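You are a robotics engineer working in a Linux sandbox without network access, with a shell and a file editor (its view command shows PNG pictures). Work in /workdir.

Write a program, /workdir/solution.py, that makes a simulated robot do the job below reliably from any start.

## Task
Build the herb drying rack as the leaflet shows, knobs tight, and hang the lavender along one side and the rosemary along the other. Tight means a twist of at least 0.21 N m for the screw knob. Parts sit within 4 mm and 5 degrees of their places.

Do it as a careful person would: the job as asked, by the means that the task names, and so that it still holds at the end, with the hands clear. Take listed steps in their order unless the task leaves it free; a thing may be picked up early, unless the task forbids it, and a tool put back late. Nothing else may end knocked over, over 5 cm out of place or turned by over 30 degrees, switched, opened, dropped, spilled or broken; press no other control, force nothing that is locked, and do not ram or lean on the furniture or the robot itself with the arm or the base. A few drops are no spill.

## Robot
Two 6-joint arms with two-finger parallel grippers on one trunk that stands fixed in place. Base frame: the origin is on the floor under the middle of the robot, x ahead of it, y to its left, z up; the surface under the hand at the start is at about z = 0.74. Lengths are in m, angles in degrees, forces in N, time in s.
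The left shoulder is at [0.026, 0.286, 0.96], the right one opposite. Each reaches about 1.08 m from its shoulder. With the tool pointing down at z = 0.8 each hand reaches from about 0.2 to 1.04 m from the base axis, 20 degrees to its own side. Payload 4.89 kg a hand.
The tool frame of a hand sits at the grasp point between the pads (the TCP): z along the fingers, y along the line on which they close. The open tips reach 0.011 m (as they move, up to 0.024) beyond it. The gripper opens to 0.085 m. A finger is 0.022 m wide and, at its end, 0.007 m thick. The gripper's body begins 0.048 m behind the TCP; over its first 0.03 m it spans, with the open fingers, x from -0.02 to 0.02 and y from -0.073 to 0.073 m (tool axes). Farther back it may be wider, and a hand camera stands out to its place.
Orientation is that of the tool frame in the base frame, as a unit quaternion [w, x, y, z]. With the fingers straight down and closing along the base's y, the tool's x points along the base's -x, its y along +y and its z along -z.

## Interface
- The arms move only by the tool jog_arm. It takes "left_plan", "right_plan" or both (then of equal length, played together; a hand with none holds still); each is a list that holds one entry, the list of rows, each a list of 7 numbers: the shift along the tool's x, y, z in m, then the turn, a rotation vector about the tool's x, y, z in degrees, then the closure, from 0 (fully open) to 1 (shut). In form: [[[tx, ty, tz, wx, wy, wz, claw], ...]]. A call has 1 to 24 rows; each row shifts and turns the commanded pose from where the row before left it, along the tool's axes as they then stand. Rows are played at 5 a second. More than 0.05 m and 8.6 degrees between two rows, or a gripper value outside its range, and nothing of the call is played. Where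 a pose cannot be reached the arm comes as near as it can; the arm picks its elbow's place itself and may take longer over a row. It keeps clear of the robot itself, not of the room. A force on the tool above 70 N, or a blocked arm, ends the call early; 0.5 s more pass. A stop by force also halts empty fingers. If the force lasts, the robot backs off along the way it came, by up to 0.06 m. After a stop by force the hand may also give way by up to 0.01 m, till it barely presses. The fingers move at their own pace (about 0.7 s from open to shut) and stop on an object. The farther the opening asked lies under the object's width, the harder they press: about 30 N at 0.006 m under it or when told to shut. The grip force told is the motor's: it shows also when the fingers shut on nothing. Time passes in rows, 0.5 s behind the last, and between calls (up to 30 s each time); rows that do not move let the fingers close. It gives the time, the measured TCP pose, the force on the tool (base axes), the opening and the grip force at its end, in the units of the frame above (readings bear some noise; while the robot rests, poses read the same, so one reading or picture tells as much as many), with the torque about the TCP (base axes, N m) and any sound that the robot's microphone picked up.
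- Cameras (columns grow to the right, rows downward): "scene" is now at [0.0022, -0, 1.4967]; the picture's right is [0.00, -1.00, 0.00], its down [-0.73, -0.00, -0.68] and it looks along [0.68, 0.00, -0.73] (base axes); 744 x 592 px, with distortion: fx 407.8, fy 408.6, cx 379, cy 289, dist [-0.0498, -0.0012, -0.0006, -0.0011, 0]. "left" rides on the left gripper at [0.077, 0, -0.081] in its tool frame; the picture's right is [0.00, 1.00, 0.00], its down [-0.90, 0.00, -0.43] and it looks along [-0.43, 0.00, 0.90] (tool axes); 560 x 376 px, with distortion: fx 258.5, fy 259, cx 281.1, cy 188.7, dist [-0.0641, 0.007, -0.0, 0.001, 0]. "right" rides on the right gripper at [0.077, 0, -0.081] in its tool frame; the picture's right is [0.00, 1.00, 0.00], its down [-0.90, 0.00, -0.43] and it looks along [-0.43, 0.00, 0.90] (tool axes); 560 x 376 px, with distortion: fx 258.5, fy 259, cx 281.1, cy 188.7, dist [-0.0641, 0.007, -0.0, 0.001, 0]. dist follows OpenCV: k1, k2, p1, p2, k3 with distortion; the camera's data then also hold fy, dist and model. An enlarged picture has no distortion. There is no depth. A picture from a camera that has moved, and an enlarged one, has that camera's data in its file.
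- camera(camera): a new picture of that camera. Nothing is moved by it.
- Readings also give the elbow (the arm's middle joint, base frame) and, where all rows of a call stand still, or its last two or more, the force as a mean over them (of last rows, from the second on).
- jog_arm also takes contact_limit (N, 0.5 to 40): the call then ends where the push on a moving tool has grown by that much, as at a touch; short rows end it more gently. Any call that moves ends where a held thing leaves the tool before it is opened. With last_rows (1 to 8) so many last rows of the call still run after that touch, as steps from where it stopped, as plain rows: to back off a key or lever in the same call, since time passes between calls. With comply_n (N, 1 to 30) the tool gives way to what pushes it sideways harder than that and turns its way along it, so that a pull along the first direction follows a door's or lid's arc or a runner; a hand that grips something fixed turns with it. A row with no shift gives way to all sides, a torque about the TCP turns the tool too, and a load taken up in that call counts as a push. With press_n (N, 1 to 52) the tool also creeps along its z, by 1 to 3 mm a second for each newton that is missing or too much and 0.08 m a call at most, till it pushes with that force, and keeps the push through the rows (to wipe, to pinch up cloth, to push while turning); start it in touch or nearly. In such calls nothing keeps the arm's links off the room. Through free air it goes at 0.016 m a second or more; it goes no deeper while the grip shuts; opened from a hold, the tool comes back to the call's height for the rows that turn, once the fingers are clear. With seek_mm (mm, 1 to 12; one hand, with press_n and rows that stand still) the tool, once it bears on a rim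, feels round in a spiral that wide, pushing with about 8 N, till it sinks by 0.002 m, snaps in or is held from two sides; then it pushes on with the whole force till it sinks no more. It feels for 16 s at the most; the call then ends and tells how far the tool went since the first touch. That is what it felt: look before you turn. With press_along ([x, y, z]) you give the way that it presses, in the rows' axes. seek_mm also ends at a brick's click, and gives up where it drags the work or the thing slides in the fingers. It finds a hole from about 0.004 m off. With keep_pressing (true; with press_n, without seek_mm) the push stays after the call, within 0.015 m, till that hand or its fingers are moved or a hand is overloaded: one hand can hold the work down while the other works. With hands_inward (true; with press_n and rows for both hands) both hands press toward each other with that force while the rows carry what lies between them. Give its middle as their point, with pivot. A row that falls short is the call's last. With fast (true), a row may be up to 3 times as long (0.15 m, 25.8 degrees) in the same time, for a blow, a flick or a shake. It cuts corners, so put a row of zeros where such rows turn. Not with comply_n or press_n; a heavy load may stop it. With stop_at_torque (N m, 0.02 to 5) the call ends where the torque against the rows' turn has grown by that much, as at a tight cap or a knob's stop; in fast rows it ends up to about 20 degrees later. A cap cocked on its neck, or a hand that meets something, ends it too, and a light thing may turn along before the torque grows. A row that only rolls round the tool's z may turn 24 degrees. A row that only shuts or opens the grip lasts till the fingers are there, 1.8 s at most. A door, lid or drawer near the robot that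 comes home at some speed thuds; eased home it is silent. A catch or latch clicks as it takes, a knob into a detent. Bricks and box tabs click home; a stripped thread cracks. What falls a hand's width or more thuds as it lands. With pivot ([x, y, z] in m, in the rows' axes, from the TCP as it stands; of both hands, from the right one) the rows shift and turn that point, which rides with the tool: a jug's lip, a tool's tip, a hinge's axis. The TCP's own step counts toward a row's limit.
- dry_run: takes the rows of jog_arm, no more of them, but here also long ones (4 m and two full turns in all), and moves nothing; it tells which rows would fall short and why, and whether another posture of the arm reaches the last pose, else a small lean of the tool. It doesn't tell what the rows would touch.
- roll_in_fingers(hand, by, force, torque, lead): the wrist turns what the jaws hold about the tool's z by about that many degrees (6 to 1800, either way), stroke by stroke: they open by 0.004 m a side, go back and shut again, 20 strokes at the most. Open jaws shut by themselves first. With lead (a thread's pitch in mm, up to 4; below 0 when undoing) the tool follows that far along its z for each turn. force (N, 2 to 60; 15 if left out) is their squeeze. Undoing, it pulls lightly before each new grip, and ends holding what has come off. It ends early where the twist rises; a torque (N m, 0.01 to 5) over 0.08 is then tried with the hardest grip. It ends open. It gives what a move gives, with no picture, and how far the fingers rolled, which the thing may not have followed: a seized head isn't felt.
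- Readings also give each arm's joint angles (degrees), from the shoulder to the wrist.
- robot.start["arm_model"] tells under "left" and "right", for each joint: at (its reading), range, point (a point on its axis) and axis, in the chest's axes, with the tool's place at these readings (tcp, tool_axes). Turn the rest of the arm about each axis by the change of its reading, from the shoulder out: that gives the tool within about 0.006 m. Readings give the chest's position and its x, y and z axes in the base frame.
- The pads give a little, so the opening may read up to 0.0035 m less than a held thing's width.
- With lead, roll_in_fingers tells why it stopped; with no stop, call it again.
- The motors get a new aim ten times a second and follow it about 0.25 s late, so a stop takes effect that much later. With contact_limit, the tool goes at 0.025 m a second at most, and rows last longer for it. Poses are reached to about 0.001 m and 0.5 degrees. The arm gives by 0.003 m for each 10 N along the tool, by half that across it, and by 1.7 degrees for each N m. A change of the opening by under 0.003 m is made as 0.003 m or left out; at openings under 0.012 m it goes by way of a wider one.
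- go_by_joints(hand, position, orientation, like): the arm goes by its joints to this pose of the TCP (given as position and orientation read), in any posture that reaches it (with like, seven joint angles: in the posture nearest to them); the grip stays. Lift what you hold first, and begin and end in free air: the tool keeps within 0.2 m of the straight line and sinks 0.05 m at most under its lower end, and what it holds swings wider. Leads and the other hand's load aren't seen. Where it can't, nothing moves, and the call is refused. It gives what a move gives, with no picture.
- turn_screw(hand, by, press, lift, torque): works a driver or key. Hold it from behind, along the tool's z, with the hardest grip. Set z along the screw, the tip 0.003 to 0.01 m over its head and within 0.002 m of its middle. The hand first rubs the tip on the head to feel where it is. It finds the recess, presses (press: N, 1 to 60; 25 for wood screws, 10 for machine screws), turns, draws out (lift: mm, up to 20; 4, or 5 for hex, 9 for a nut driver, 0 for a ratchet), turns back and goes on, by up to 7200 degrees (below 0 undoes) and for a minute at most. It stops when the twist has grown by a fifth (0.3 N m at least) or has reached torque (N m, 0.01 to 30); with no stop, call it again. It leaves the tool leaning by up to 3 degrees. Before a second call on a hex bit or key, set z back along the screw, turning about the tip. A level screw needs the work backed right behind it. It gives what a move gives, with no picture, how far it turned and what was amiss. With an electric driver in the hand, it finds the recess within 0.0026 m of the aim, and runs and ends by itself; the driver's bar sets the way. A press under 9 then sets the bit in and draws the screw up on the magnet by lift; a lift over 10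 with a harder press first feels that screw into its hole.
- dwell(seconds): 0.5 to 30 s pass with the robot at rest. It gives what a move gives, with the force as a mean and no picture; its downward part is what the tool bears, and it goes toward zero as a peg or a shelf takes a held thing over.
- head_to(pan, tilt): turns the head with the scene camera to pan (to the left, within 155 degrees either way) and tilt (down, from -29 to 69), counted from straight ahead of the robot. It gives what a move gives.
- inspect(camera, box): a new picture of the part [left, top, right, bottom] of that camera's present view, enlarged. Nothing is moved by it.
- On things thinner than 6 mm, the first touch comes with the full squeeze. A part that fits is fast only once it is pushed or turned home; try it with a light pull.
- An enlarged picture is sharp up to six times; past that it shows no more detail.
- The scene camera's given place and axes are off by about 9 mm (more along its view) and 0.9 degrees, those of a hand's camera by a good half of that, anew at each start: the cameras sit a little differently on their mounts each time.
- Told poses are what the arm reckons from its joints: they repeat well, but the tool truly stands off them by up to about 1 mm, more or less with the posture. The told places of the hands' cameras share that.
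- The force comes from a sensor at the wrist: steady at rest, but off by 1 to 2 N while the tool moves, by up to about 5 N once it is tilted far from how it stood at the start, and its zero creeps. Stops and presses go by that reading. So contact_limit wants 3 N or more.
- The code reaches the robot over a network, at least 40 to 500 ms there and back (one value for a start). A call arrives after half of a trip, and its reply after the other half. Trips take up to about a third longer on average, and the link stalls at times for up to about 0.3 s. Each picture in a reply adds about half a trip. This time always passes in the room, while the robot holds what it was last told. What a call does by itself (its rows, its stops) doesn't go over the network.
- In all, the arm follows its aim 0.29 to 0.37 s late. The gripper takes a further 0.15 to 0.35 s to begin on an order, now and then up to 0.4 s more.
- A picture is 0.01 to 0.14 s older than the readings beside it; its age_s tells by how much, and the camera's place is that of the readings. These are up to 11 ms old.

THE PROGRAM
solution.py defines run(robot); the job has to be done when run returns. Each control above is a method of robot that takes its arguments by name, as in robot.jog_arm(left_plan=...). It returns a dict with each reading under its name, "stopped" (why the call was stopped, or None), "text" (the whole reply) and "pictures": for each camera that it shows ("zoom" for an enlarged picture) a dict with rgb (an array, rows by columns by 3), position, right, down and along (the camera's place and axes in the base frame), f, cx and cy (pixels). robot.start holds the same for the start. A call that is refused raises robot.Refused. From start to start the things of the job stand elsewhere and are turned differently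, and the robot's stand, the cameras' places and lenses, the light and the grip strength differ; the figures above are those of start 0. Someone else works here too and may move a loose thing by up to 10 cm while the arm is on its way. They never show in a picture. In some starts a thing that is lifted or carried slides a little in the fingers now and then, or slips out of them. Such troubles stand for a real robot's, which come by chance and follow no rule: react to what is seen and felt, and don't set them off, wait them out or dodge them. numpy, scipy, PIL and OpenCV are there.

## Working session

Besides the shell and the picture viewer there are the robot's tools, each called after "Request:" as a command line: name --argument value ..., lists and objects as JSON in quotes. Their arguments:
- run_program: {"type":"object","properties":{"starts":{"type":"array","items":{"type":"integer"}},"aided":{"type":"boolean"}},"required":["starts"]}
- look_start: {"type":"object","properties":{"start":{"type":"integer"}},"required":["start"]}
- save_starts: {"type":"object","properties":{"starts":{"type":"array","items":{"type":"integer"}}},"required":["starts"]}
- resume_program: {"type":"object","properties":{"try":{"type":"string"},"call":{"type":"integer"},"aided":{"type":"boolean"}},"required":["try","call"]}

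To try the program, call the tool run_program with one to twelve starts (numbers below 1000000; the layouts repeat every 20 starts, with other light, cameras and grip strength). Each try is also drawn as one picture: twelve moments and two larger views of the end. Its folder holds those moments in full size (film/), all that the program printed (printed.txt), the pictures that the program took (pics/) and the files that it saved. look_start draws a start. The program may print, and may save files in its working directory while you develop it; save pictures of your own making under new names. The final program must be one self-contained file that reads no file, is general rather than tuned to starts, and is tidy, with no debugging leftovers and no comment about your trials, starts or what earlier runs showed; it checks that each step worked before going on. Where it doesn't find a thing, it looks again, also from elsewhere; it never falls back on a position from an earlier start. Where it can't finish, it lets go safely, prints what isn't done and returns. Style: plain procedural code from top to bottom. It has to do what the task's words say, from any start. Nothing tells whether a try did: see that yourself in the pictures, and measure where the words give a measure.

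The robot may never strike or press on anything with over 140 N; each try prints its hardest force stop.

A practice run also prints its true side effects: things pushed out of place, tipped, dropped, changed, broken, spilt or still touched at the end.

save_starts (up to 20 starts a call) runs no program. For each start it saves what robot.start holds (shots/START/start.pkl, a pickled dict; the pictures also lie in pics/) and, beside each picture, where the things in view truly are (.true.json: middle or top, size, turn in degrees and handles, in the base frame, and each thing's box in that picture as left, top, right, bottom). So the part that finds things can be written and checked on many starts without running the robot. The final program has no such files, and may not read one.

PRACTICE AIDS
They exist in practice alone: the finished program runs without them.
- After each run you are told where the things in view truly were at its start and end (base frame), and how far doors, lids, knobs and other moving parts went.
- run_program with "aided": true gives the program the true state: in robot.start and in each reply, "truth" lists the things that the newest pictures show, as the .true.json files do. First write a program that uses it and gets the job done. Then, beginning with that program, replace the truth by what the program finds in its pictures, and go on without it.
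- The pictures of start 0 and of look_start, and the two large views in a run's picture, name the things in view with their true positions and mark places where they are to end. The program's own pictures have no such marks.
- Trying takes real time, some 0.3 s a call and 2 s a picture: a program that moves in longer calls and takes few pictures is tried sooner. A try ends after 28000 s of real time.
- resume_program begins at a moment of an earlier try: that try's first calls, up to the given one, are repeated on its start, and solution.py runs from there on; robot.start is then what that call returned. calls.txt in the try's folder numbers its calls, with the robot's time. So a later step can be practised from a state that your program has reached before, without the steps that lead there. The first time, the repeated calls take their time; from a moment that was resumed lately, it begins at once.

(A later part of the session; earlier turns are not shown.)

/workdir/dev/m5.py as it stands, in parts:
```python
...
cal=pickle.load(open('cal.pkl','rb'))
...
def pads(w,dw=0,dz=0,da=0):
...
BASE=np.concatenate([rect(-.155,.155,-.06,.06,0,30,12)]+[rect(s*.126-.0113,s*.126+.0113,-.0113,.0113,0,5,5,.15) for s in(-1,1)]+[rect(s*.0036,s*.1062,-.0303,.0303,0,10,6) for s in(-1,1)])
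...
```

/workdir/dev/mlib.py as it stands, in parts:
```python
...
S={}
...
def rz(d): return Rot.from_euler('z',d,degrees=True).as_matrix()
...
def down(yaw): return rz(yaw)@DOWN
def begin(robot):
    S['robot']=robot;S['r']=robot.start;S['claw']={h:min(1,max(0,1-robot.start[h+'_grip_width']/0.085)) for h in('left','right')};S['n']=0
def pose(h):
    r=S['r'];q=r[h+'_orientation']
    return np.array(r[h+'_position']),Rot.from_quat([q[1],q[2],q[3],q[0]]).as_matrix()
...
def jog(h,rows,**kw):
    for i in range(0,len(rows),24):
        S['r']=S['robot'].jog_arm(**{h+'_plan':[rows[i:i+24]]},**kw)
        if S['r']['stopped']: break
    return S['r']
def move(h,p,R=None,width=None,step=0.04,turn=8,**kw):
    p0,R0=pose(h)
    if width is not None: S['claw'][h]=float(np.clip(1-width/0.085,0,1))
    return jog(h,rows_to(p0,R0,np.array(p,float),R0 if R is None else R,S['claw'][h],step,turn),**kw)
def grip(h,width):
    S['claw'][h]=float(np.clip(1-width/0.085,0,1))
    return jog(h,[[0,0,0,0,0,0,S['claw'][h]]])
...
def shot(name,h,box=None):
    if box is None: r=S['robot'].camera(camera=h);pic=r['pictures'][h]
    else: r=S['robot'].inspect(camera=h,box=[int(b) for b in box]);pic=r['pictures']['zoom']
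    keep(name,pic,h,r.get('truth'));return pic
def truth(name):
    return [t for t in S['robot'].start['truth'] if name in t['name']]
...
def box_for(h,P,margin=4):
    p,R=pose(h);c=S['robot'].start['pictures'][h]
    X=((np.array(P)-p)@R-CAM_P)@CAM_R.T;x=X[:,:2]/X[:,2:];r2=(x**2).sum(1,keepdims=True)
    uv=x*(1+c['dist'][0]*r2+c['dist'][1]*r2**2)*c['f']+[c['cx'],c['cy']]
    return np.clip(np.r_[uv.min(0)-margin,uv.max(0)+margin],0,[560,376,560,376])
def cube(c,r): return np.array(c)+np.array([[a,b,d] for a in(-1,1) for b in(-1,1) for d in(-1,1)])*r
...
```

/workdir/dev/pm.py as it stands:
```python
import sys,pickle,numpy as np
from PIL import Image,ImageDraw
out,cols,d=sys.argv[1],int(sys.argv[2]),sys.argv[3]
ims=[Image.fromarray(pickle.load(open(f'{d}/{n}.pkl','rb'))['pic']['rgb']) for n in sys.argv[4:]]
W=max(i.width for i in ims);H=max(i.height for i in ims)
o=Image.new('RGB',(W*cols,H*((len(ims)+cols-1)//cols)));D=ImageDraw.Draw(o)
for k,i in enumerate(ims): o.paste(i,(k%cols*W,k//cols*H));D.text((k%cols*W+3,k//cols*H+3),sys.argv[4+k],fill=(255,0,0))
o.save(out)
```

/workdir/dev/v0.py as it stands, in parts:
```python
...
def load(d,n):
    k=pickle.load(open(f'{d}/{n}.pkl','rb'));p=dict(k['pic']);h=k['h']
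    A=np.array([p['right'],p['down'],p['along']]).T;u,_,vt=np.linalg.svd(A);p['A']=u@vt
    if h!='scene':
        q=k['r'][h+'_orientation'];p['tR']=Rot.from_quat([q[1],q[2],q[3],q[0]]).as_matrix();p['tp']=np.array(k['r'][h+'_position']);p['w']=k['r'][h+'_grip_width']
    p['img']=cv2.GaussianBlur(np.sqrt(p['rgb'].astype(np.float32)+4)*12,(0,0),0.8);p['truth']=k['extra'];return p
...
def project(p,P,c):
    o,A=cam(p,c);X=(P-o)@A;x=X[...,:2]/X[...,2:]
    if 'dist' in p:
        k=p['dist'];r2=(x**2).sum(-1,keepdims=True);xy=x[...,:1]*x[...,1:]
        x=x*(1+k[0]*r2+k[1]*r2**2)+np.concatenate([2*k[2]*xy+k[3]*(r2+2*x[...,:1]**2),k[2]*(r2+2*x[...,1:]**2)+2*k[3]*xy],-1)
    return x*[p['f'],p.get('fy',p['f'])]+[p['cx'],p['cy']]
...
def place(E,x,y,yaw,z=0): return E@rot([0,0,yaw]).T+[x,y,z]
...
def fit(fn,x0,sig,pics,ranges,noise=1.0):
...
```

```bash
cd /workdir; cat > dev/e3.py <<'E'
import builtins
LOG=open('log.txt','w')
def print(*a): builtins.print(*a,file=LOG,flush=True)
def brief(h,tag=''):
    r=S['r'];p,R=pose(h)
    print(f"{tag} t={r['time']:.1f} p={(p*1e3).round(1)} tilt={np.degrees(R[:2,2]).round(2)} yaw={np.degrees(np.arctan2(-R[0,1],R[1,1])):.2f} F={r[h+'_wrist_force']} T={r[h+'_wrist_torque']} w={r[h+'_grip_width']} gf={r[h+'_gripper_force']}",[l[:260] for l in r['text'].split('\n') if not l.startswith(('left_','right_','time','chest','head','left joints','right joints'))])
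def fold(a,m): return (a+m/2)%m-m/2
def run(robot):
    begin(robot);h='left'
    b=truth('base')[0];c=np.array(b['centre']);by=fold(b['yaw']+90,180);u=rz(by)[:,1]
    move('right',[0.5,-0.45,1.1],down(0))
    move(h,[0.65,0.15,1.0],down(0));brief(h,'a')
    for d in [(0,0,0),(.0003,0,0),(.0003,0,0),(.0003,0,0),(-.0003,0,0),(-.0003,0,0),(-.0003,0,0),(0,.0003,0),(0,.0003,0),(0,-.0003,0),(0,-.0003,0),(0,0,.0003),(0,0,.0003),(0,0,-.0003),(0,0,-.0003),(.02,0,0),(-.02,0,0),(0,.02,0),(0,-.02,0),(0,0,.04),(0,0,-.04)]:
        jog(h,[list(d)+[0,0,0,0]]);brief(h,str(d))
    for k,d in enumerate(truth('dish')):
        p=np.array(d['centre']);R=down(fold(d['yaw']+90,180)+90)
        move(h,[p[0],p[1],0.87],R,width=0.072);move(h,[p[0],p[1],0.768]);brief(h,'dish');grip(h,0);brief(h,'grip')
        move(h,[p[0],p[1],0.85]);shot(f'dishheld{k}',h)
        t=c+u*.055*(2*k-1);R=down(by+90)
        move(h,[t[0],t[1],0.85],R);move(h,[t[0],t[1],0.80],R);brief(h,'over');shot(f'dishover{k}',h)
        move(h,[t[0],t[1],0.785],R,contact_limit=5);brief(h,'touch');grip(h,.072);move(h,[t[0],t[1],0.90]);shot(f'dishdone{k}',h)
    for k,d in enumerate(truth('post')[::-1]):
        p=np.array(d['centre']);R=down(fold(d['yaw'],90))
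        move(h,pose(h)[0]*[1,1,0]+[0,0,1.0]);move(h,[p[0],p[1],1.0],R,width=0.045);move(h,[p[0],p[1],0.92]);brief(h,'post');grip(h,0);brief(h,'grip')
        move(h,[p[0],p[1],0.99]);brief(h,'lift');shot(f'postheld{k}',h)
        t=c+u*.126*(2*k-1);R=down(by)
        move(h,[t[0],t[1],0.99],R);move(h,[t[0],t[1],0.955],R);brief(h,'over');shot(f'postover{k}',h);shot(f'postoverz{k}',h,box_for(h,cube([t[0],t[1],.775],.022)))
        move(h,[t[0],t[1],0.935],R,contact_limit=4);brief(h,'touch')
        jog(h,[[0,0,0,0,0,0,1]]*3,press_n=15,seek_mm=4);brief(h,'seek')
        jog(h,[[0,0,0,0,0,0,1]]*8,press_n=25);brief(h,'press')
        grip(h,.045);brief(h,'open');move(h,[t[0],t[1],1.0]);shot(f'postdone{k}',h);shot(f'postdonez{k}',h,box_for(h,cube([t[0],t[1],.935],.022)))
    print(robot.camera(camera='scene')['truth'])
E
cat dev/mlib.py dev/e3.py > solution.py
```

```text
(no output)
```

Request:
run_program --starts '[0,16]' --aided true

```text
start 0: the program ran to its end; ended at 157 s after 82 calls; force stops 0; side effects: none; picture: runs/005_start0/film.png
truly, at the start (base frame, m): herb rack base middle [0.688, -0.029, 0.755], turned -94.0 degrees; rack post middle [0.791, 0.318, 0.848], turned -89.0 degrees; bud dish middle [0.555, 0.275, 0.753], turned -89.0 degrees; rack post middle [0.792, 0.243, 0.848], turned -89.0 degrees; bud dish middle [0.645, 0.276, 0.753], turned -89.0 degrees; slotted rail middle [0.664, 0.389, 0.75], turned 1.0 degrees; lavender bunch middle [0.58, -0.251, 0.756], turned -94.0 degrees; lavender bunch middle [0.577, -0.307, 0.756], turned -94.0 degrees; lavender bunch middle [0.574, -0.363, 0.756], turned -94.0 degrees; lavender bunch middle [0.571, -0.419, 0.756], turned -94.0 degrees; rosemary bunch middle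 [0.75, -0.261, 0.756], turned -94.0 degrees; rosemary bunch middle [0.747, -0.317, 0.756], turned -94.0 degrees; rosemary bunch middle [0.744, -0.373, 0.756], turned -94.0 degrees; rosemary bunch middle [0.74, -0.429, 0.756], turned -94.0 degrees; screw knob middle [0.748, 0.326, 0.754], turned 60.0 degrees; screw knob middle [0.709, 0.255, 0.754], turned -90.0 degrees
truly, at the end (base frame, m): herb rack base middle [0.688, -0.029, 0.755], turned -94.0 degrees; rack post middle [0.697, 0.097, 0.851], turned -94.0 degrees; bud dish middle [0.681, -0.112, 0.78], turned -96.0 degrees; rack post middle [0.678, -0.008, 0.795], turned 144.0 degrees; bud dish middle [0.691, 0.026, 0.774], turned -94.0 degrees; slotted rail middle [0.664, 0.389, 0.75], turned 1.0 degrees; lavender bunch middle [0.58, -0.251, 0.756], turned -94.0 degrees; lavender bunch middle [0.577, -0.307, 0.756], turned -94.0 degrees; lavender bunch middle [0.574, -0.363, 0.756], turned -94.0 degrees; lavender bunch middle [0.571, -0.419, 0.756], turned -94.0 degrees; rosemary bunch middle [0.75, -0.261, 0.756], turned -94.0 degrees; rosemary bunch middle [0.747, -0.317, 0.756], turned -94.0 degrees; rosemary bunch middle [0.744, -0.373, 0.756], turned -94.0 degrees; rosemary bunch middle [0.74, -0.429, 0.756], turned -94.0 degrees; screw knob middle [0.748, 0.326, 0.754], turned 60.0 degrees; screw knob middle [0.709, 0.255, 0.754], turned -90.0 degrees

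start 16: the program ran to its end; ended at 119 s after 82 calls; force stops 0; side effects: none; picture: runs/005_start16/film.png
truly, at the start (base frame, m): herb rack base middle [0.711, 0.127, 0.755], turned -88.0 degrees; rack post middle [0.799, 0.448, 0.848], turned -90.0 degrees; bud dish middle [0.562, 0.408, 0.753], turned -90.0 degrees; rack post middle [0.799, 0.373, 0.848], turned -90.0 degrees; bud dish middle [0.652, 0.409, 0.753], turned -90.0 degrees; slotted rail middle [0.673, 0.521, 0.75], turned 0.0 degrees; lavender bunch middle [0.567, -0.106, 0.756], turned -89.0 degrees; lavender bunch middle [0.569, -0.162, 0.756], turned -89.0 degrees; lavender bunch middle [0.571, -0.218, 0.756], turned -89.0 degrees; lavender bunch middle [0.573, -0.274, 0.756], turned -89.0 degrees; rosemary bunch middle [0.737, -0.1, 0.756], turned -89.0 degrees; rosemary bunch middle [0.739, -0.156, 0.756], turned -89.0 degrees; rosemary bunch middle [0.741, -0.212, 0.756], turned -89.0 degrees; rosemary bunch middle [0.743, -0.268, 0.756], turned -89.0 degrees; screw knob middle [0.731, 0.448, 0.754], turned 90.0 degrees; screw knob middle [0.731, 0.373, 0.754], turned 90.0 degrees
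truly, at the end (base frame, m): herb rack base middle [0.711, 0.127, 0.755], turned -88.0 degrees; rack post middle [0.708, 0.253, 0.851], turned -88.0 degrees; bud dish middle [0.713, 0.072, 0.776], turned -88.0 degrees; rack post middle [0.618, -0.002, 0.771], turned -88.0 degrees; bud dish middle [0.709, 0.182, 0.774], turned -88.0 degrees; slotted rail middle [0.673, 0.521, 0.75], turned 0.0 degrees; lavender bunch middle [0.567, -0.106, 0.756], turned -89.0 degrees; lavender bunch middle [0.569, -0.162, 0.756], turned -89.0 degrees; lavender bunch middle [0.571, -0.218, 0.756], turned -89.0 degrees; lavender bunch middle [0.573, -0.274, 0.756], turned -89.0 degrees; rosemary bunch middle [0.737, -0.1, 0.756], turned -89.0 degrees; rosemary bunch middle [0.739, -0.156, 0.756], turned -89.0 degrees; rosemary bunch middle [0.741, -0.212, 0.756], turned -89.0 degrees; rosemary bunch middle [0.743, -0.268, 0.756], turned -89.0 degrees; screw knob middle [0.731, 0.448, 0.754], turned 90.0 degrees; screw knob middle [0.731, 0.373, 0.754], turned 90.0 degrees
```

```bash
cd /workdir; cat runs/005_start0/log.txt | cut -c1-420 | head -n -1; tail -n +23 runs/005_start16/log.txt | head -n -1 | grep -E "touch|seek|press|open"| cut -c1-420
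```

```text
a t=3.4 p=[649.8 150.4 999.7] tilt=[-0.11  0.  ] yaw=-0.00 F=[-0.3, -0.1, 0.4] T=[-0.01, -0.06, 0.0] w=0.0853 gf=0.1 []
(0, 0, 0) t=4.7 p=[649.6 150.5 999.9] tilt=[0. 0.] yaw=-0.00 F=[-0.5, -0.3, 0.7] T=[0.03, -0.09, 0.0] w=0.0853 gf=0.0 []
(0.0003, 0, 0) t=5.8 p=[649.6 150.5 999.8] tilt=[0. 0.] yaw=-0.00 F=[-0.6, -0.2, 0.6] T=[0.01, -0.09, -0.01] w=0.0853 gf=0.1 []
(0.0003, 0, 0) t=7.1 p=[649.6 150.5 999.8] tilt=[0. 0.] yaw=-0.00 F=[-0.5, -0.5, 0.5] T=[0.06, -0.08, 0.0] w=0.0853 gf=0.0 []
(0.0003, 0, 0) t=8.3 p=[649.6 150.5 999.8] tilt=[0. 0.] yaw=-0.00 F=[-0.5, -0.2, 0.7] T=[0.03, -0.08, 0.0] w=0.0853 gf=0.1 []
(-0.0003, 0, 0) t=9.5 p=[649.6 150.5 999.8] tilt=[0. 0.] yaw=-0.00 F=[-0.6, -0.2, 0.5] T=[0.02, -0.11, 0.0] w=0.0853 gf=0.1 []
(-0.0003, 0, 0) t=10.7 p=[649.6 150.5 999.8] tilt=[0. 0.] yaw=-0.00 F=[-0.6, -0.2, 0.7] T=[0.02, -0.09, 0.0] w=0.0853 gf=0.0 []
(-0.0003, 0, 0) t=11.9 p=[649.6 150.5 999.8] tilt=[0. 0.] yaw=-0.00 F=[-0.7, -0.1, 0.6] T=[0.0, -0.1, -0.01] w=0.0853 gf=0.0 []
(0, 0.0003, 0) t=13.1 p=[649.6 150.5 999.8] tilt=[0. 0.] yaw=-0.00 F=[-0.6, -0.2, 0.7] T=[0.03, -0.09, 0.01] w=0.0853 gf=0.0 []
(0, 0.0003, 0) t=14.3 p=[649.6 150.5 999.8] tilt=[0. 0.] yaw=-0.00 F=[-0.7, -0.3, 0.6] T=[0.03, -0.11, 0.0] w=0.0853 gf=0.1 []
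(0, -0.0003, 0) t=15.5 p=[649.6 150.5 999.8] tilt=[0. 0.] yaw=-0.00 F=[-0.6, -0.2, 0.7] T=[0.01, -0.1, -0.01] w=0.0853 gf=0.2 []
(0, -0.0003, 0) t=16.7 p=[649.6 150.5 999.8] tilt=[0. 0.] yaw=-0.00 F=[-0.7, -0.2, 0.6] T=[0.02, -0.1, 0.0] w=0.0853 gf=0.0 []
(0, 0, 0.0003) t=17.9 p=[649.6 150.5 999.8] tilt=[0. 0.] yaw=-0.00 F=[-0.5, -0.3, 0.5] T=[0.03, -0.08, 0.0] w=0.0853 gf=0.0 []
(0, 0, 0.0003) t=19.1 p=[649.6 150.5 999.8] tilt=[0. 0.] yaw=-0.00 F=[-0.7, -0.4, 0.4] T=[0.04, -0.11, 0.0] w=0.0853 gf=0.0 []
(0, 0, -0.0003) t=20.3 p=[649.6 150.5 999.8] tilt=[0. 0.] yaw=-0.00 F=[-0.6, -0.2, 0.6] T=[0.02, -0.09, 0.0] w=0.0853 gf=0.1 []
(0, 0, -0.0003) t=21.5 p=[649.6 150.5 999.8] tilt=[0. 0.] yaw=-0.00 F=[-0.5, -0.3, 0.5] T=[0.03, -0.09, 0.01] w=0.0853 gf=0.1 []
(0.02, 0, 0) t=22.8 p=[ 630.   150.2 1000. ] tilt=[0.11 0.  ] yaw=-0.00 F=[0.2, -0.1, 0.0] T=[0.02, 0.03, 0.0] w=0.0853 gf=0.1 []
(-0.02, 0, 0) t=24.0 p=[ 649.8  149.9 1000.3] tilt=[-0.11  0.  ] yaw=-0.00 F=[-0.5, 0.1, 0.2] T=[-0.02, -0.08, 0.0] w=0.0853 gf=0.0 []
(0, 0.02, 0) t=25.2 p=[ 649.8  169.8 1000.2] tilt=[ 0.11 -0.11] yaw=-0.00 F=[-0.1, -0.6, 0.1] T=[0.09, -0.02, -0.01] w=0.0853 gf=0.0 []
(0, -0.02, 0) t=26.4 p=[ 649.8  150.1 1000. ] tilt=[0. 0.] yaw=-0.00 F=[0.2, 0.5, 0.0] T=[-0.08, 0.03, 0.0] w=0.0853 gf=0.1 []
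(0, 0, 0.04) t=27.6 p=[650.  150.3 960.4] tilt=[0. 0.] yaw=-0.00 F=[0.1, -0.2, 0.9] T=[0.03, 0.01, 0.0] w=0.0853 gf=0.0 []
(0, 0, -0.04) t=28.8 p=[650.3 150.1 999.9] tilt=[0. 0.] yaw=-0.00 F=[0.0, 0.0, -0.4] T=[-0.01, 0.01, 0.0] w=0.0853 gf=0.1 []
dish t=33.7 p=[554.  275.3 768.2] tilt=[-0.08 -0.08] yaw=90.97 F=[-0.5, 0.0, 0.7] T=[0.0, 0.01, 0.01] w=0.0724 gf=0.5 []
grip t=36.2 p=[554.2 275.4 768.6] tilt=[ 0.   -0.16] yaw=90.97 F=[0.1, 0.0, 0.0] T=[0.01, 0.01, 0.0] w=0.0583 gf=29.4 []
over t=43.0 p=[684.4 -83.4 800.7] tilt=[0.08 0.08] yaw=85.70 F=[-0.1, -0.3, 0.0] T=[0.07, -0.02, 0.01] w=0.0583 gf=30.1 []
touch t=45.1 p=[685.  -83.8 794.6] tilt=[0.01 0.16] yaw=85.87 F=[-0.3, -0.7, 1.1] T=[0.05, 0.0, 0.01] w=0.0581 gf=29.6 ["stopped in row 1 (left hand): the force on the tool changed by as much as was asked; the commanded pose now lies on the row's line, as far along as the tool got"]
dish t=53.5 p=[644.5 275.7 767.9] tilt=[-0.08 -0.08] yaw=91.13 F=[-0.3, -0.3, 0.4] T=[0.04, -0.05, 0.01] w=0.0724 gf=0.0 []
grip t=56.0 p=[644.4 275.8 768.2] tilt=[-0.08 -0.08] yaw=91.13 F=[-0.5, -0.3, 0.2] T=[0.03, -0.07, 0.02] w=0.0581 gf=29.9 []
over t=62.0 p=[691.4  25.9 800.1] tilt=[-0.01 -0.32] yaw=86.11 F=[0.0, -0.3, -0.7] T=[0.05, -0.01, 0.01] w=0.0581 gf=29.2 []
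touch t=64.3 p=[691.4  25.8 789.3] tilt=[0.01 0.16] yaw=86.11 F=[0.4, -0.3, 0.3] T=[0.04, -0.07, 0.0] w=0.0581 gf=29.9 ["stopped in row 1 (left hand): the force on the tool changed by as much as was asked; the commanded pose now lies on the row's line, as far along as the tool got"]
post t=74.6 p=[791.3 242.7 920.4] tilt=[-0.34 -0.12] yaw=0.80 F=[0.0, -0.1, 0.5] T=[0.01, -0.02, 0.0] w=0.0451 gf=0.0 []
grip t=77.0 p=[791.4 242.8 920.3] tilt=[-0.34 -0.23] yaw=0.80 F=[0.1, -0.3, 0.4] T=[0.03, 0.0, 0.01] w=0.0219 gf=29.7 []
lift t=78.5 p=[791.8 242.7 989.4] tilt=[-0.34 -0.23] yaw=0.80 F=[-0.1, -0.6, -1.7] T=[0.07, -0.04, 0.0] w=0.0219 gf=29.9 []
over t=83.4 p=[ 680.1 -154.5  963.2] tilt=[ 0.22 -0.35] yaw=-3.67 F=[-0.9, 0.8, 13.8] T=[0.12, 0.08, 0.0] w=0.0219 gf=29.7 []
touch t=86.0 p=[ 679.9 -154.2  963.2] tilt=[ 0.56 -0.36] yaw=-3.67 F=[-0.1, 0.0, 0.8] T=[0.09, -0.14, 0.0] w=0.0219 gf=29.9 ["stopped in row 1 (left hand): the force on the tool changed by as much as was asked; the commanded pose now lies on the row's line, as far along as the tool got"]
seek t=103.6 p=[ 679.7 -153.8  961.8] tilt=[ 0.44 -0.47] yaw=-4.13 F=[-1.0, -0.9, 7.0] T=[-0.1, 0.05, -0.01] w=0.0219 gf=30.0 ['the left tool went since the first touch: [-0.0002, 0.0006, -0.0014]']
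press t=106.2 p=[ 680.6 -153.6  961.2] tilt=[ 1.01 -0.61] yaw=-4.02 F=[-0.4, 0.6, 23.9] T=[-0.03, -0.06, -0.01] w=0.0219 gf=29.4 []
open t=108.6 p=[ 680.5 -153.5  961.5] tilt=[ 1.01 -0.61] yaw=-4.02 F=[-0.2, -0.6, -0.3] T=[0.1, -0.05, -0.01] w=0.0451 gf=0.0 []
post t=118.2 p=[791.4 317.5 919.7] tilt=[-0.34 -0.23] yaw=1.26 F=[-0.3, -0.5, 0.3] T=[0.08, -0.06, 0.01] w=0.0451 gf=0.2 []
grip t=121.5 p=[791.2 318.6 920. ] tilt=[-0.34 -0.35] yaw=1.26 F=[-0.2, -0.6, 0.3] T=[0.0, -0.03, 0.0] w=0.0219 gf=30.2 []
lift t=122.9 p=[790.9 317.7 989.7] tilt=[-0.34 -0.23] yaw=1.26 F=[-0.2, -0.5, -1.4] T=[0.08, -0.04, 0.0] w=0.0219 gf=30.0 []
over t=127.1 p=[696.3  96.4 954.9] tilt=[-0.11  0.23] yaw=-3.90 F=[-0.1, -0.5, -1.3] T=[0.06, -0.02, -0.01] w=0.0219 gf=29.6 []
touch t=130.0 p=[696.6  97.2 935.5] tilt=[-0.13 -0.34] yaw=-4.24 F=[-0.1, -0.8, -0.5] T=[0.0, 0.0, 0.01] w=0.0219 gf=29.5 []
seek t=148.3 p=[696.4  98.  921.4] tilt=[ 0.2  -0.58] yaw=-5.39 F=[-0.2, -2.4, 7.4] T=[-0.1, -0.08, 0.03] w=0.0219 gf=29.8 ['the left tool went since the first touch: [-0.0004, 0.0009, -0.0014]']
press t=150.9 p=[697.6  97.8 919.4] tilt=[ 0.33 -0.24] yaw=-4.36 F=[-1.2, -1.1, 23.2] T=[0.01, -0.08, 0.0] w=0.0219 gf=29.1 []
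open t=153.3 p=[697.5  97.7 919.3] tilt=[ 0.33 -0.36] yaw=-4.36 F=[-0.4, -0.3, -0.1] T=[0.07, -0.05, 0.0] w=0.0451 gf=0.1 []
touch t=37.6 p=[713.4  72.5 793.9] tilt=[ 0.33 -0.16] yaw=91.95 F=[-0.5, -0.1, 0.6] T=[-0.05, -0.08, -0.01] w=0.0581 gf=22.0 ["stopped in row 1 (left hand): the force on the tool changed by as much as was asked; the commanded pose now lies on the row's line, as far along as the tool got"]
touch t=53.1 p=[709.3 182.2 789.4] tilt=[-0.08  0.08] yaw=91.62 F=[0.4, 0.7, 0.6] T=[-0.1, -0.03, 0.03] w=0.0581 gf=21.9 ["stopped in row 1 (left hand): the force on the tool changed by as much as was asked; the commanded pose now lies on the row's line, as far along as the tool got"]
touch t=70.1 p=[715.8   1.1 946.2] tilt=[ 0.   -0.11] yaw=1.83 F=[-0.2, 0.2, 0.2] T=[-0.03, -0.01, 0.0] w=0.0219 gf=22.1 ["stopped in row 1 (left hand): the force on the tool changed by as much as was asked; the commanded pose now lies on the row's line, as far along as the tool got"]
seek t=87.4 p=[715.4   1.7 943.4] tilt=[ 0.01 -0.23] yaw=2.86 F=[-1.4, -1.0, 7.2] T=[-0.16, 0.12, 0.0] w=0.0219 gf=21.8 ['the left tool went since the first touch: [-0.0004, 0.0004, -0.0029]']
press t=89.8 p=[715.9   1.7 930.4] tilt=[ 0.58 -0.1 ] yaw=2.86 F=[-1.4, 0.0, 18.4] T=[-0.04, 0.04, 0.01] w=0.0219 gf=22.0 []
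open t=92.0 p=[715.9   1.7 930.6] tilt=[ 0.58 -0.1 ] yaw=2.86 F=[0.0, 0.1, -0.1] T=[-0.03, 0.0, 0.0] w=0.0451 gf=0.0 []
touch t=107.3 p=[706.9 252.1 945.2] tilt=[ 0.12 -0.34] yaw=2.18 F=[0.4, 0.7, 0.6] T=[-0.12, -0.09, 0.0] w=0.0219 gf=22.0 ["stopped in row 1 (left hand): the force on the tool changed by as much as was asked; the commanded pose now lies on the row's line, as far along as the tool got"]
seek t=112.2 p=[708.8 252.4 918.5] tilt=[-0.12  0.11] yaw=1.83 F=[-0.7, 0.3, 1.2] T=[-0.07, -0.07, 0.0] w=0.0219 gf=21.8 ['the left tool went since the first touch: [0.0017, 0.0001, -0.0266]', 'stopped in row 3 (left hand): it sank and bears again, or is held from two sides; the commanded pose is now the measured one']
press t=114.5 p=[709.6 252.1 907.5] tilt=[0.34 0.23] yaw=1.83 F=[-1.0, 1.1, 18.5] T=[-0.04, 0.03, -0.01] w=0.0219 gf=21.6 []
open t=116.7 p=[709.5 252.1 907.7] tilt=[0.34 0.23] yaw=1.83 F=[-0.4, 0.0, 0.2] T=[0.0, -0.05, 0.0] w=0.0451 gf=0.0 []
```

```bash
cd /workdir; python3 dev/pm.py /tmp/a.png 3 runs/005_start16 dishheld0 dishover0 dishdone0 dishdone1 postheld0 postover1 postoverz1 postdone1 postdonez1; cd dev; python3 - <<'E'
from v0 import *
import glob
np.set_printoptions(suppress=True,precision=5,linewidth=200)
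for d in('../runs/005_start16','../runs/005_start0','../runs/004_start12'):
  for h in('left','right'):
    L=[]
    for f in glob.glob(d+'/*.pkl'):
        if pickle.load(open(f,'rb'))['h']!=h: continue
        p=load(d,f.split('/')[-1][:-4]);L.append(np.r_[(p['position']-p['tp'])@p['tR'],p['along']@p['tR'],p['right']@p['tR']])
    if L: print(h,np.mean(L,0),np.std(L,0).max())
E
```

```text
left [ 0.07647 -0.00035 -0.08146 -0.42924  0.00099  0.90318 -0.0001   1.      -0.00115] 0.0013476240303975015
left [ 0.07704 -0.00035 -0.0815  -0.43062 -0.00008  0.90254  0.00025  0.99998  0.0002 ] 0.0009076175564746388
left [ 0.07666  0.00017 -0.08156 -0.4311  -0.0009   0.9023  -0.00068  1.       0.00068] 0.0016989970047465639
right [ 0.07704 -0.00034 -0.08097 -0.43164  0.00136  0.90206 -0.00007  1.      -0.00156] 0.0010044533218441338
```

View /tmp/a.png

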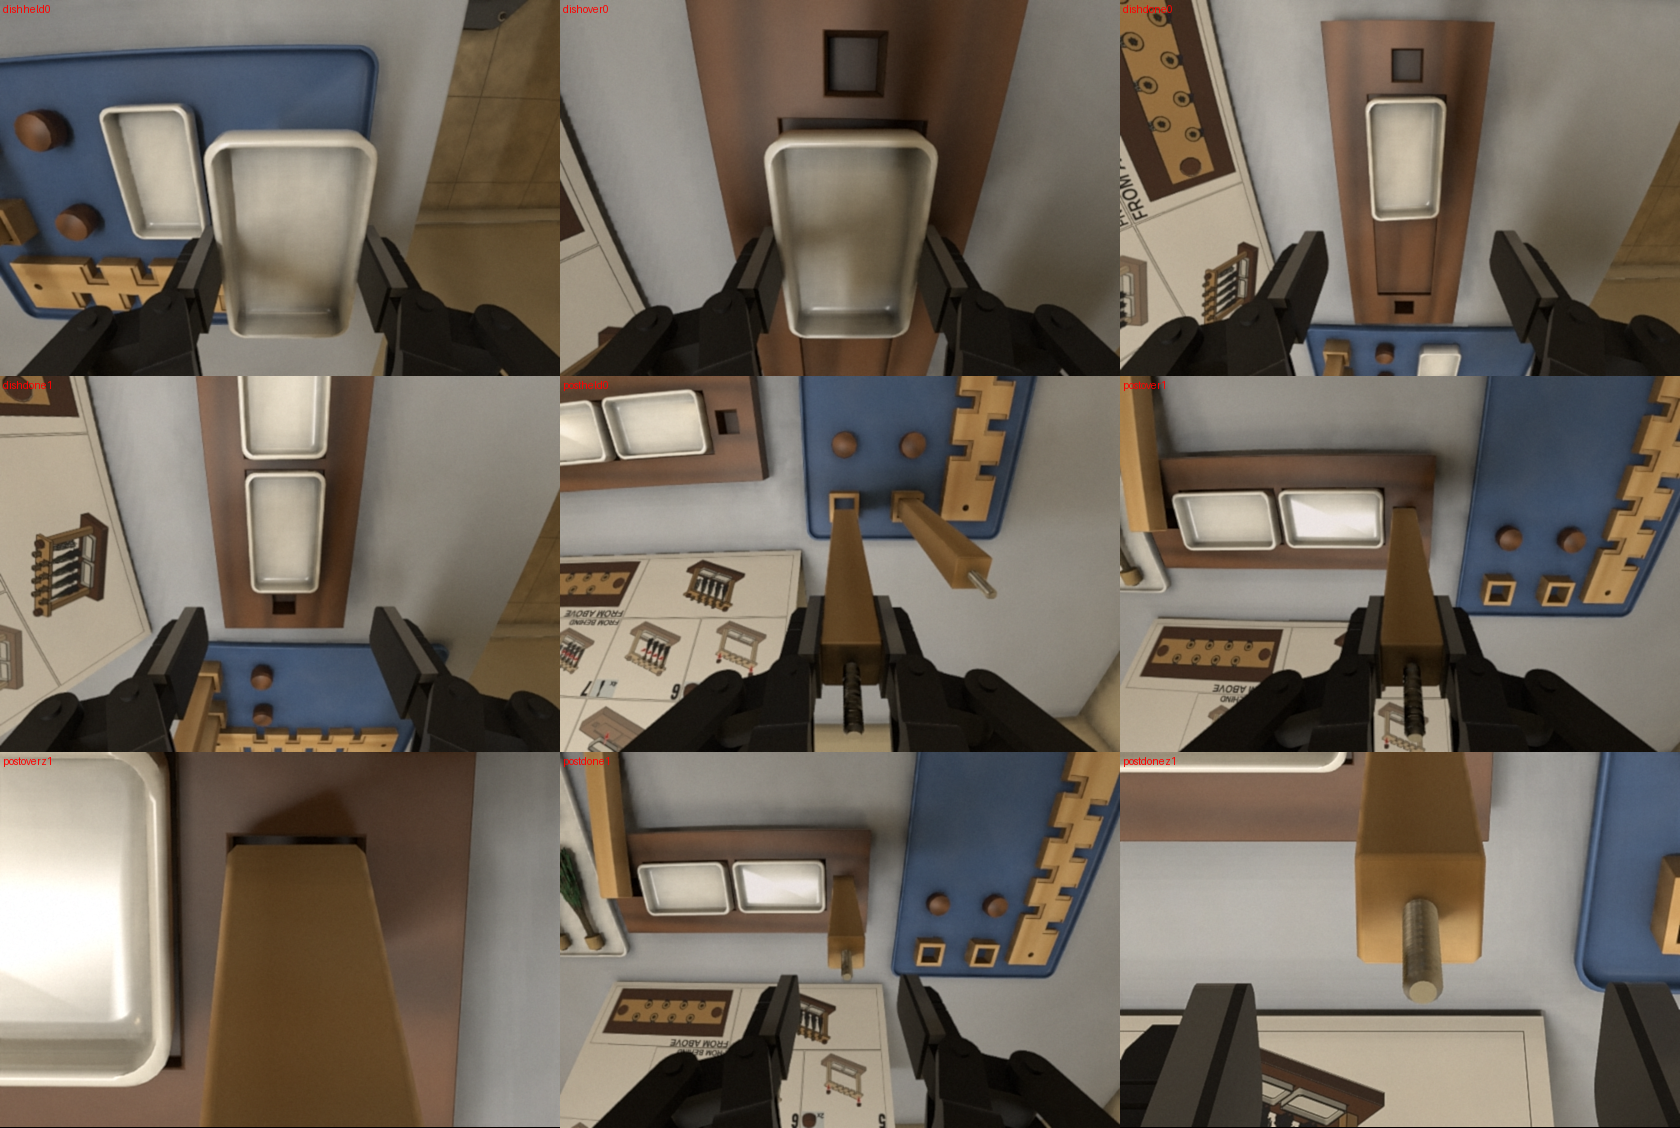

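```bash
cd /workdir/dev; python3 - <<'E'
from v0 import *
import glob
np.set_printoptions(suppress=True,precision=2,linewidth=200)
CR=np.array([[0,1,0],[-0.9023,0,-0.4312],[-0.4312,0,0.9023]])
for d in('../runs/005_start16','../runs/004_start12'):
    for f in sorted(glob.glob(d+'/*.pkl'))[:12]:
        k=pickle.load(open(f,'rb'))
        if k['h']!='left': continue
        p=load(d,f.split('/')[-1][:-4]);print(f[-14:],((p['position']-p['tp'])@p['tR'])*1e3,np.degrees(Rot.from_matrix(p['tR'].T@p['A']@CR).as_rotvec()),k['r']['left_orientation'],p['age_s'])
for i in range(0,20,3):
    s=pickle.load(open(f'../shots/{i}/start.pkl','rb'))
    print([((s['pictures'][h]['position']-s[h+'_position'])*1e3,s['pictures'][h]['along']*100) for h in('left','right')])
E
```

```text
/dishdone0.pkl [ 76.86  -0.78 -81.51] [-0.13  0.    0.  ] [0.0, 0.719, -0.695, -0.001] 0.044
/dishdone1.pkl [ 77.05  -0.62 -81.7 ] [-0.13 -0.01  0.01] [0.0, 0.717, -0.697, 0.0] 0.048
/dishheld0.pkl [ 76.63  -0.69 -81.59] [-0.08  0.09 -0.08] [-0.002, -0.706, 0.708, 0.0] 0.053
/dishheld1.pkl [ 76.95  -0.58 -81.87] [-0.06 -0.02  0.03] [0.001, 0.709, -0.705, 0.002] 0.041
/dishover0.pkl [ 76.83  -0.5  -81.67] [-0.12  0.05 -0.04] [0.0, 0.722, -0.692, 0.003] 0.053
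/dishover1.pkl [ 77.05  -0.55 -81.32] [-0.25  0.12  0.15] [-0.001, 0.721, -0.693, -0.001] 0.028
/postdone0.pkl [ 76.33  -0.04 -81.55] [ 0.01  0.17 -0.03] [0.001, -0.025, 1.0, -0.001] 0.046
/postdone1.pkl [ 76.11  -0.31 -81.25] [-0.01  0.17 -0.02] [-0.001, -0.016, 1.0, 0.001] 0.039
postdonez0.pkl [ 76.13  -0.05 -81.35] [-0.01  0.19 -0.03] [0.001, -0.025, 1.0, -0.001] 0.03
postdonez1.pkl [ 76.02  -0.41 -81.15] [-0.02  0.2  -0.01] [-0.001, -0.016, 1.0, 0.001] 0.043
/postheld0.pkl [ 76.59  -0.34 -81.64] [-0.05  0.11  0.11] [-0.003, -0.003, 1.0, 0.0] 0.044
/postheld1.pkl [ 76.43  -0.49 -81.59] [-0.08  0.05 -0.08] [-0.002, -0.002, 1.0, 0.0] 0.048
start12/b3.pkl [ 76.53   0.09 -81.37] [0.04 0.02 0.03] [0.003, 0.026, 1.0, -0.002] 0.045
rt12/base0.pkl [ 76.8   0.1 -81.7] [-0.02 -0.02 -0.03] [0.0, 0.0, 1.0, 0.0] 0.044
rt12/base1.pkl [ 76.98   0.18 -81.64] [-0.12 -0.05 -0.03] [0.001, 0.576, 0.818, 0.001] 0.046
rt12/base2.pkl [ 76.66   0.09 -81.59] [0.05 0.04 0.  ] [-0.001, -0.574, 0.819, -0.001] 0.042
rt12/base3.pkl [ 77.33  -0.7  -81.24] [-0.02  0.12  0.03] [-0.001, 0.973, -0.232, -0.002] 0.022
rt12/base4.pkl [ 76.67   0.57 -82.11] [0.08 0.03 0.06] [0.002, -0.002, 1.0, 0.001] 0.029
rt12/dish0.pkl [ 76.59   0.09 -81.14] [-0.07 -0.11  0.01] [-0.003, -0.001, 1.0, -0.001] 0.045
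rt12/dish1.pkl [ 76.17   0.   -81.82] [0.05 0.19 0.17] [-0.001, 0.707, -0.707, -0.001] 0.043
[(array([-76.7,  -0.5,  81.4]), array([ 43.14,  -0.03, -90.22])), (array([-77. ,  -0.3,  80.7]), array([ 43.12,  -0.  , -90.23]))]
[(array([-76.9,   0.3,  81.3]), array([ 43.05,   0.03, -90.26])), (array([-77. ,  -0.4,  81.1]), array([ 43.08,   0.13, -90.24]))]
[(array([-76.7,   0.2,  81.8]), array([ 43.06,  -0.01, -90.26])), (array([-76.8,  -0.1,  80.9]), array([ 43.22,  -0.01, -90.18]))]
[(array([-77.3,   0.1,  81.4]), array([ 43.  ,  -0.08, -90.28])), (array([-76.8,  -0.1,  80.6]), array([ 43.05,  -0.07, -90.26]))]
[(array([-76.8,   0.6,  81.2]), array([ 43.39,  -0.14, -90.1 ])), (array([-77. ,  -0.2,  81. ]), array([ 43.13,   0.01, -90.22]))]
[(array([-77.2,   0.3,  81.4]), array([ 43.07,  -0.03, -90.25])), (array([-76.9,   0. ,  80.9]), array([ 43.06,  -0.06, -90.26]))]
[(array([-77.4,  -0.7,  81.3]), array([ 43.13,   0.01, -90.23])), (array([-76.8,   0.2,  80.9]), array([ 43.14,  -0.11, -90.22]))]
```

```bash
cd /workdir/dev; cat > m6.py <<'E'
from m5 import *
CP=np.array([.077,0,-.0812]);a=np.arcsin(.4312);CR=np.array([[0,1,0],[-np.cos(a),0,-np.sin(a)],[-np.sin(a),0,np.cos(a)]])
for d,xc in cal.items():
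  for mode in 'cam','tool':
    F=[load(d,f'fing{k}') for k in(3,4)];B=[load(d,f'base{k}') for k in range(5)]
    for p in F+B:
        if mode=='cam': p['tR']=p['A']@CR;p['tp']=p['position']-p['tR']@CP
        else: p['A']=p['tR']@CR.T;p['position']=p['tp']+p['tR']@CP
    def fn(x): return [project(p,pads(p['w'],*x[10:13])@p['tR'].T+p['tp'],x[:6]) for p in F]+[project(p,place(BASE,*x[6:10]),x[:6]+x[13+6*k:19+6*k]) for k,p in enumerate(B)]
    x0=np.r_[xc[:9],.77,0,0,0,np.zeros(6*len(B))]
    x,q,e=fit(fn,x0,[.005]*3+[.01]*3+[.01,.01,.02,.0005,1e-4,2e-4,1e-4]+([.0004]*3+[.001]*3)*len(B),F+B,[10,6,4,3,2],noise=0.3)
    print(mode,x[:3]*1e3,np.degrees(x[3:6]),x[6:8]*1e3,np.degrees(x[8]).round(2),x[9:13]*1e3,round(q,2),round(e,2))
    for k,p in enumerate(B): print('    ',p['A']@x[13+6*k:16+6*k]*1e3,np.degrees(p['A']@x[16+6*k:19+6*k]))
    y,q,e=fit(lambda y:[project(p,pads(p['w'])@p['tR'].T+p['tp'],y) for p in F],x[:6],[.005]*3+[.01]*3,F,[4,3,2],noise=0.3);print('  fingers only',y[:3]*1e3,np.degrees(y[3:]),q,e)
E
python3 m6.py
```

```text
cam [-2.48  4.86  2.17] [-0.2   0.07  0.14] [687.89 -29.46] -94.06 [770.08   0.     0.01  -0.01] 0.89 0.13
     [0.05 0.07 0.25] [ 0.01 -0.01 -0.04]
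     [ 0.14  0.12 -0.15] [-0.08  0.01  0.06]
     [-0.13  0.07 -0.36] [ 0.12  0.01 -0.02]
     [-0.15 -0.12  0.16] [0.02 0.04 0.01]
     [ 0.09 -0.15  0.04] [ 0.01 -0.03  0.01]
  fingers only [-2.47  5.35  2.08] [0.05 0.06 0.12] 0.9901960784313726 0.11268207151624132
tool [-2.48  4.9   2.14] [-0.19  0.07  0.14] [687.57 -28.95] -94.08 [769.91   0.    -0.02  -0.01] 0.9 0.13
     [ 0.23 -0.32  0.18] [-0.08 -0.06 -0.02]
     [ 0.32  0.54 -0.06] [-0.02 -0.02  0.08]
     [-0.16  0.01 -0.64] [ 0.1   0.01 -0.11]
     [-0.28 -0.14  0.29] [ 0.01  0.04 -0.05]
     [-0.1  -0.09  0.28] [ 0.02 -0.02  0.12]
  fingers only [-2.48  5.35  2.08] [0.05 0.07 0.12] 0.9901960784313726 0.11191771100376591
cam [-0.94  2.34  4.63] [-0.15 -0.23 -0.22] [688.63  18.34] -93.23 [770.44  -0.02   0.07  -0.03] 0.9 0.14
     [ 0.27 -0.01 -0.09] [ 0.02 -0.02 -0.01]
     [ 0.12  0.31 -0.32] [-0.08  0.02  0.03]
     [-0.03 -0.1  -0.04] [ 0.13  0.01 -0.05]
     [-0.37 -0.16  0.31] [0.08 0.1  0.04]
     [ 0.01 -0.03 -0.14] [ 0.07 -0.03  0.  ]
  fingers only [-0.92  2.77  4.35] [ 0.07 -0.25 -0.24] 0.9901960784313726 0.12267790148462135
tool [-0.94  2.41  4.58] [-0.13 -0.23 -0.22] [688.11  18.15] -93.22 [770.11  -0.02   0.02  -0.03] 0.91 0.14
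     [0.12 0.01 0.03] [ 0.02 -0.02  0.01]
     [ 0.34  0.17 -0.22] [-0.1  -0.02  0.07]
     [-0.19 -0.15 -0.1 ] [ 0.12  0.03 -0.04]
     [-0.08 -0.12 -0.12] [0.05 0.05 0.01]
     [-0.2   0.09  0.34] [ 0.04 -0.01 -0.04]
  fingers only [-0.92  2.77  4.36] [ 0.07 -0.25 -0.24] 0.9901960784313726 0.12837575788108985
```

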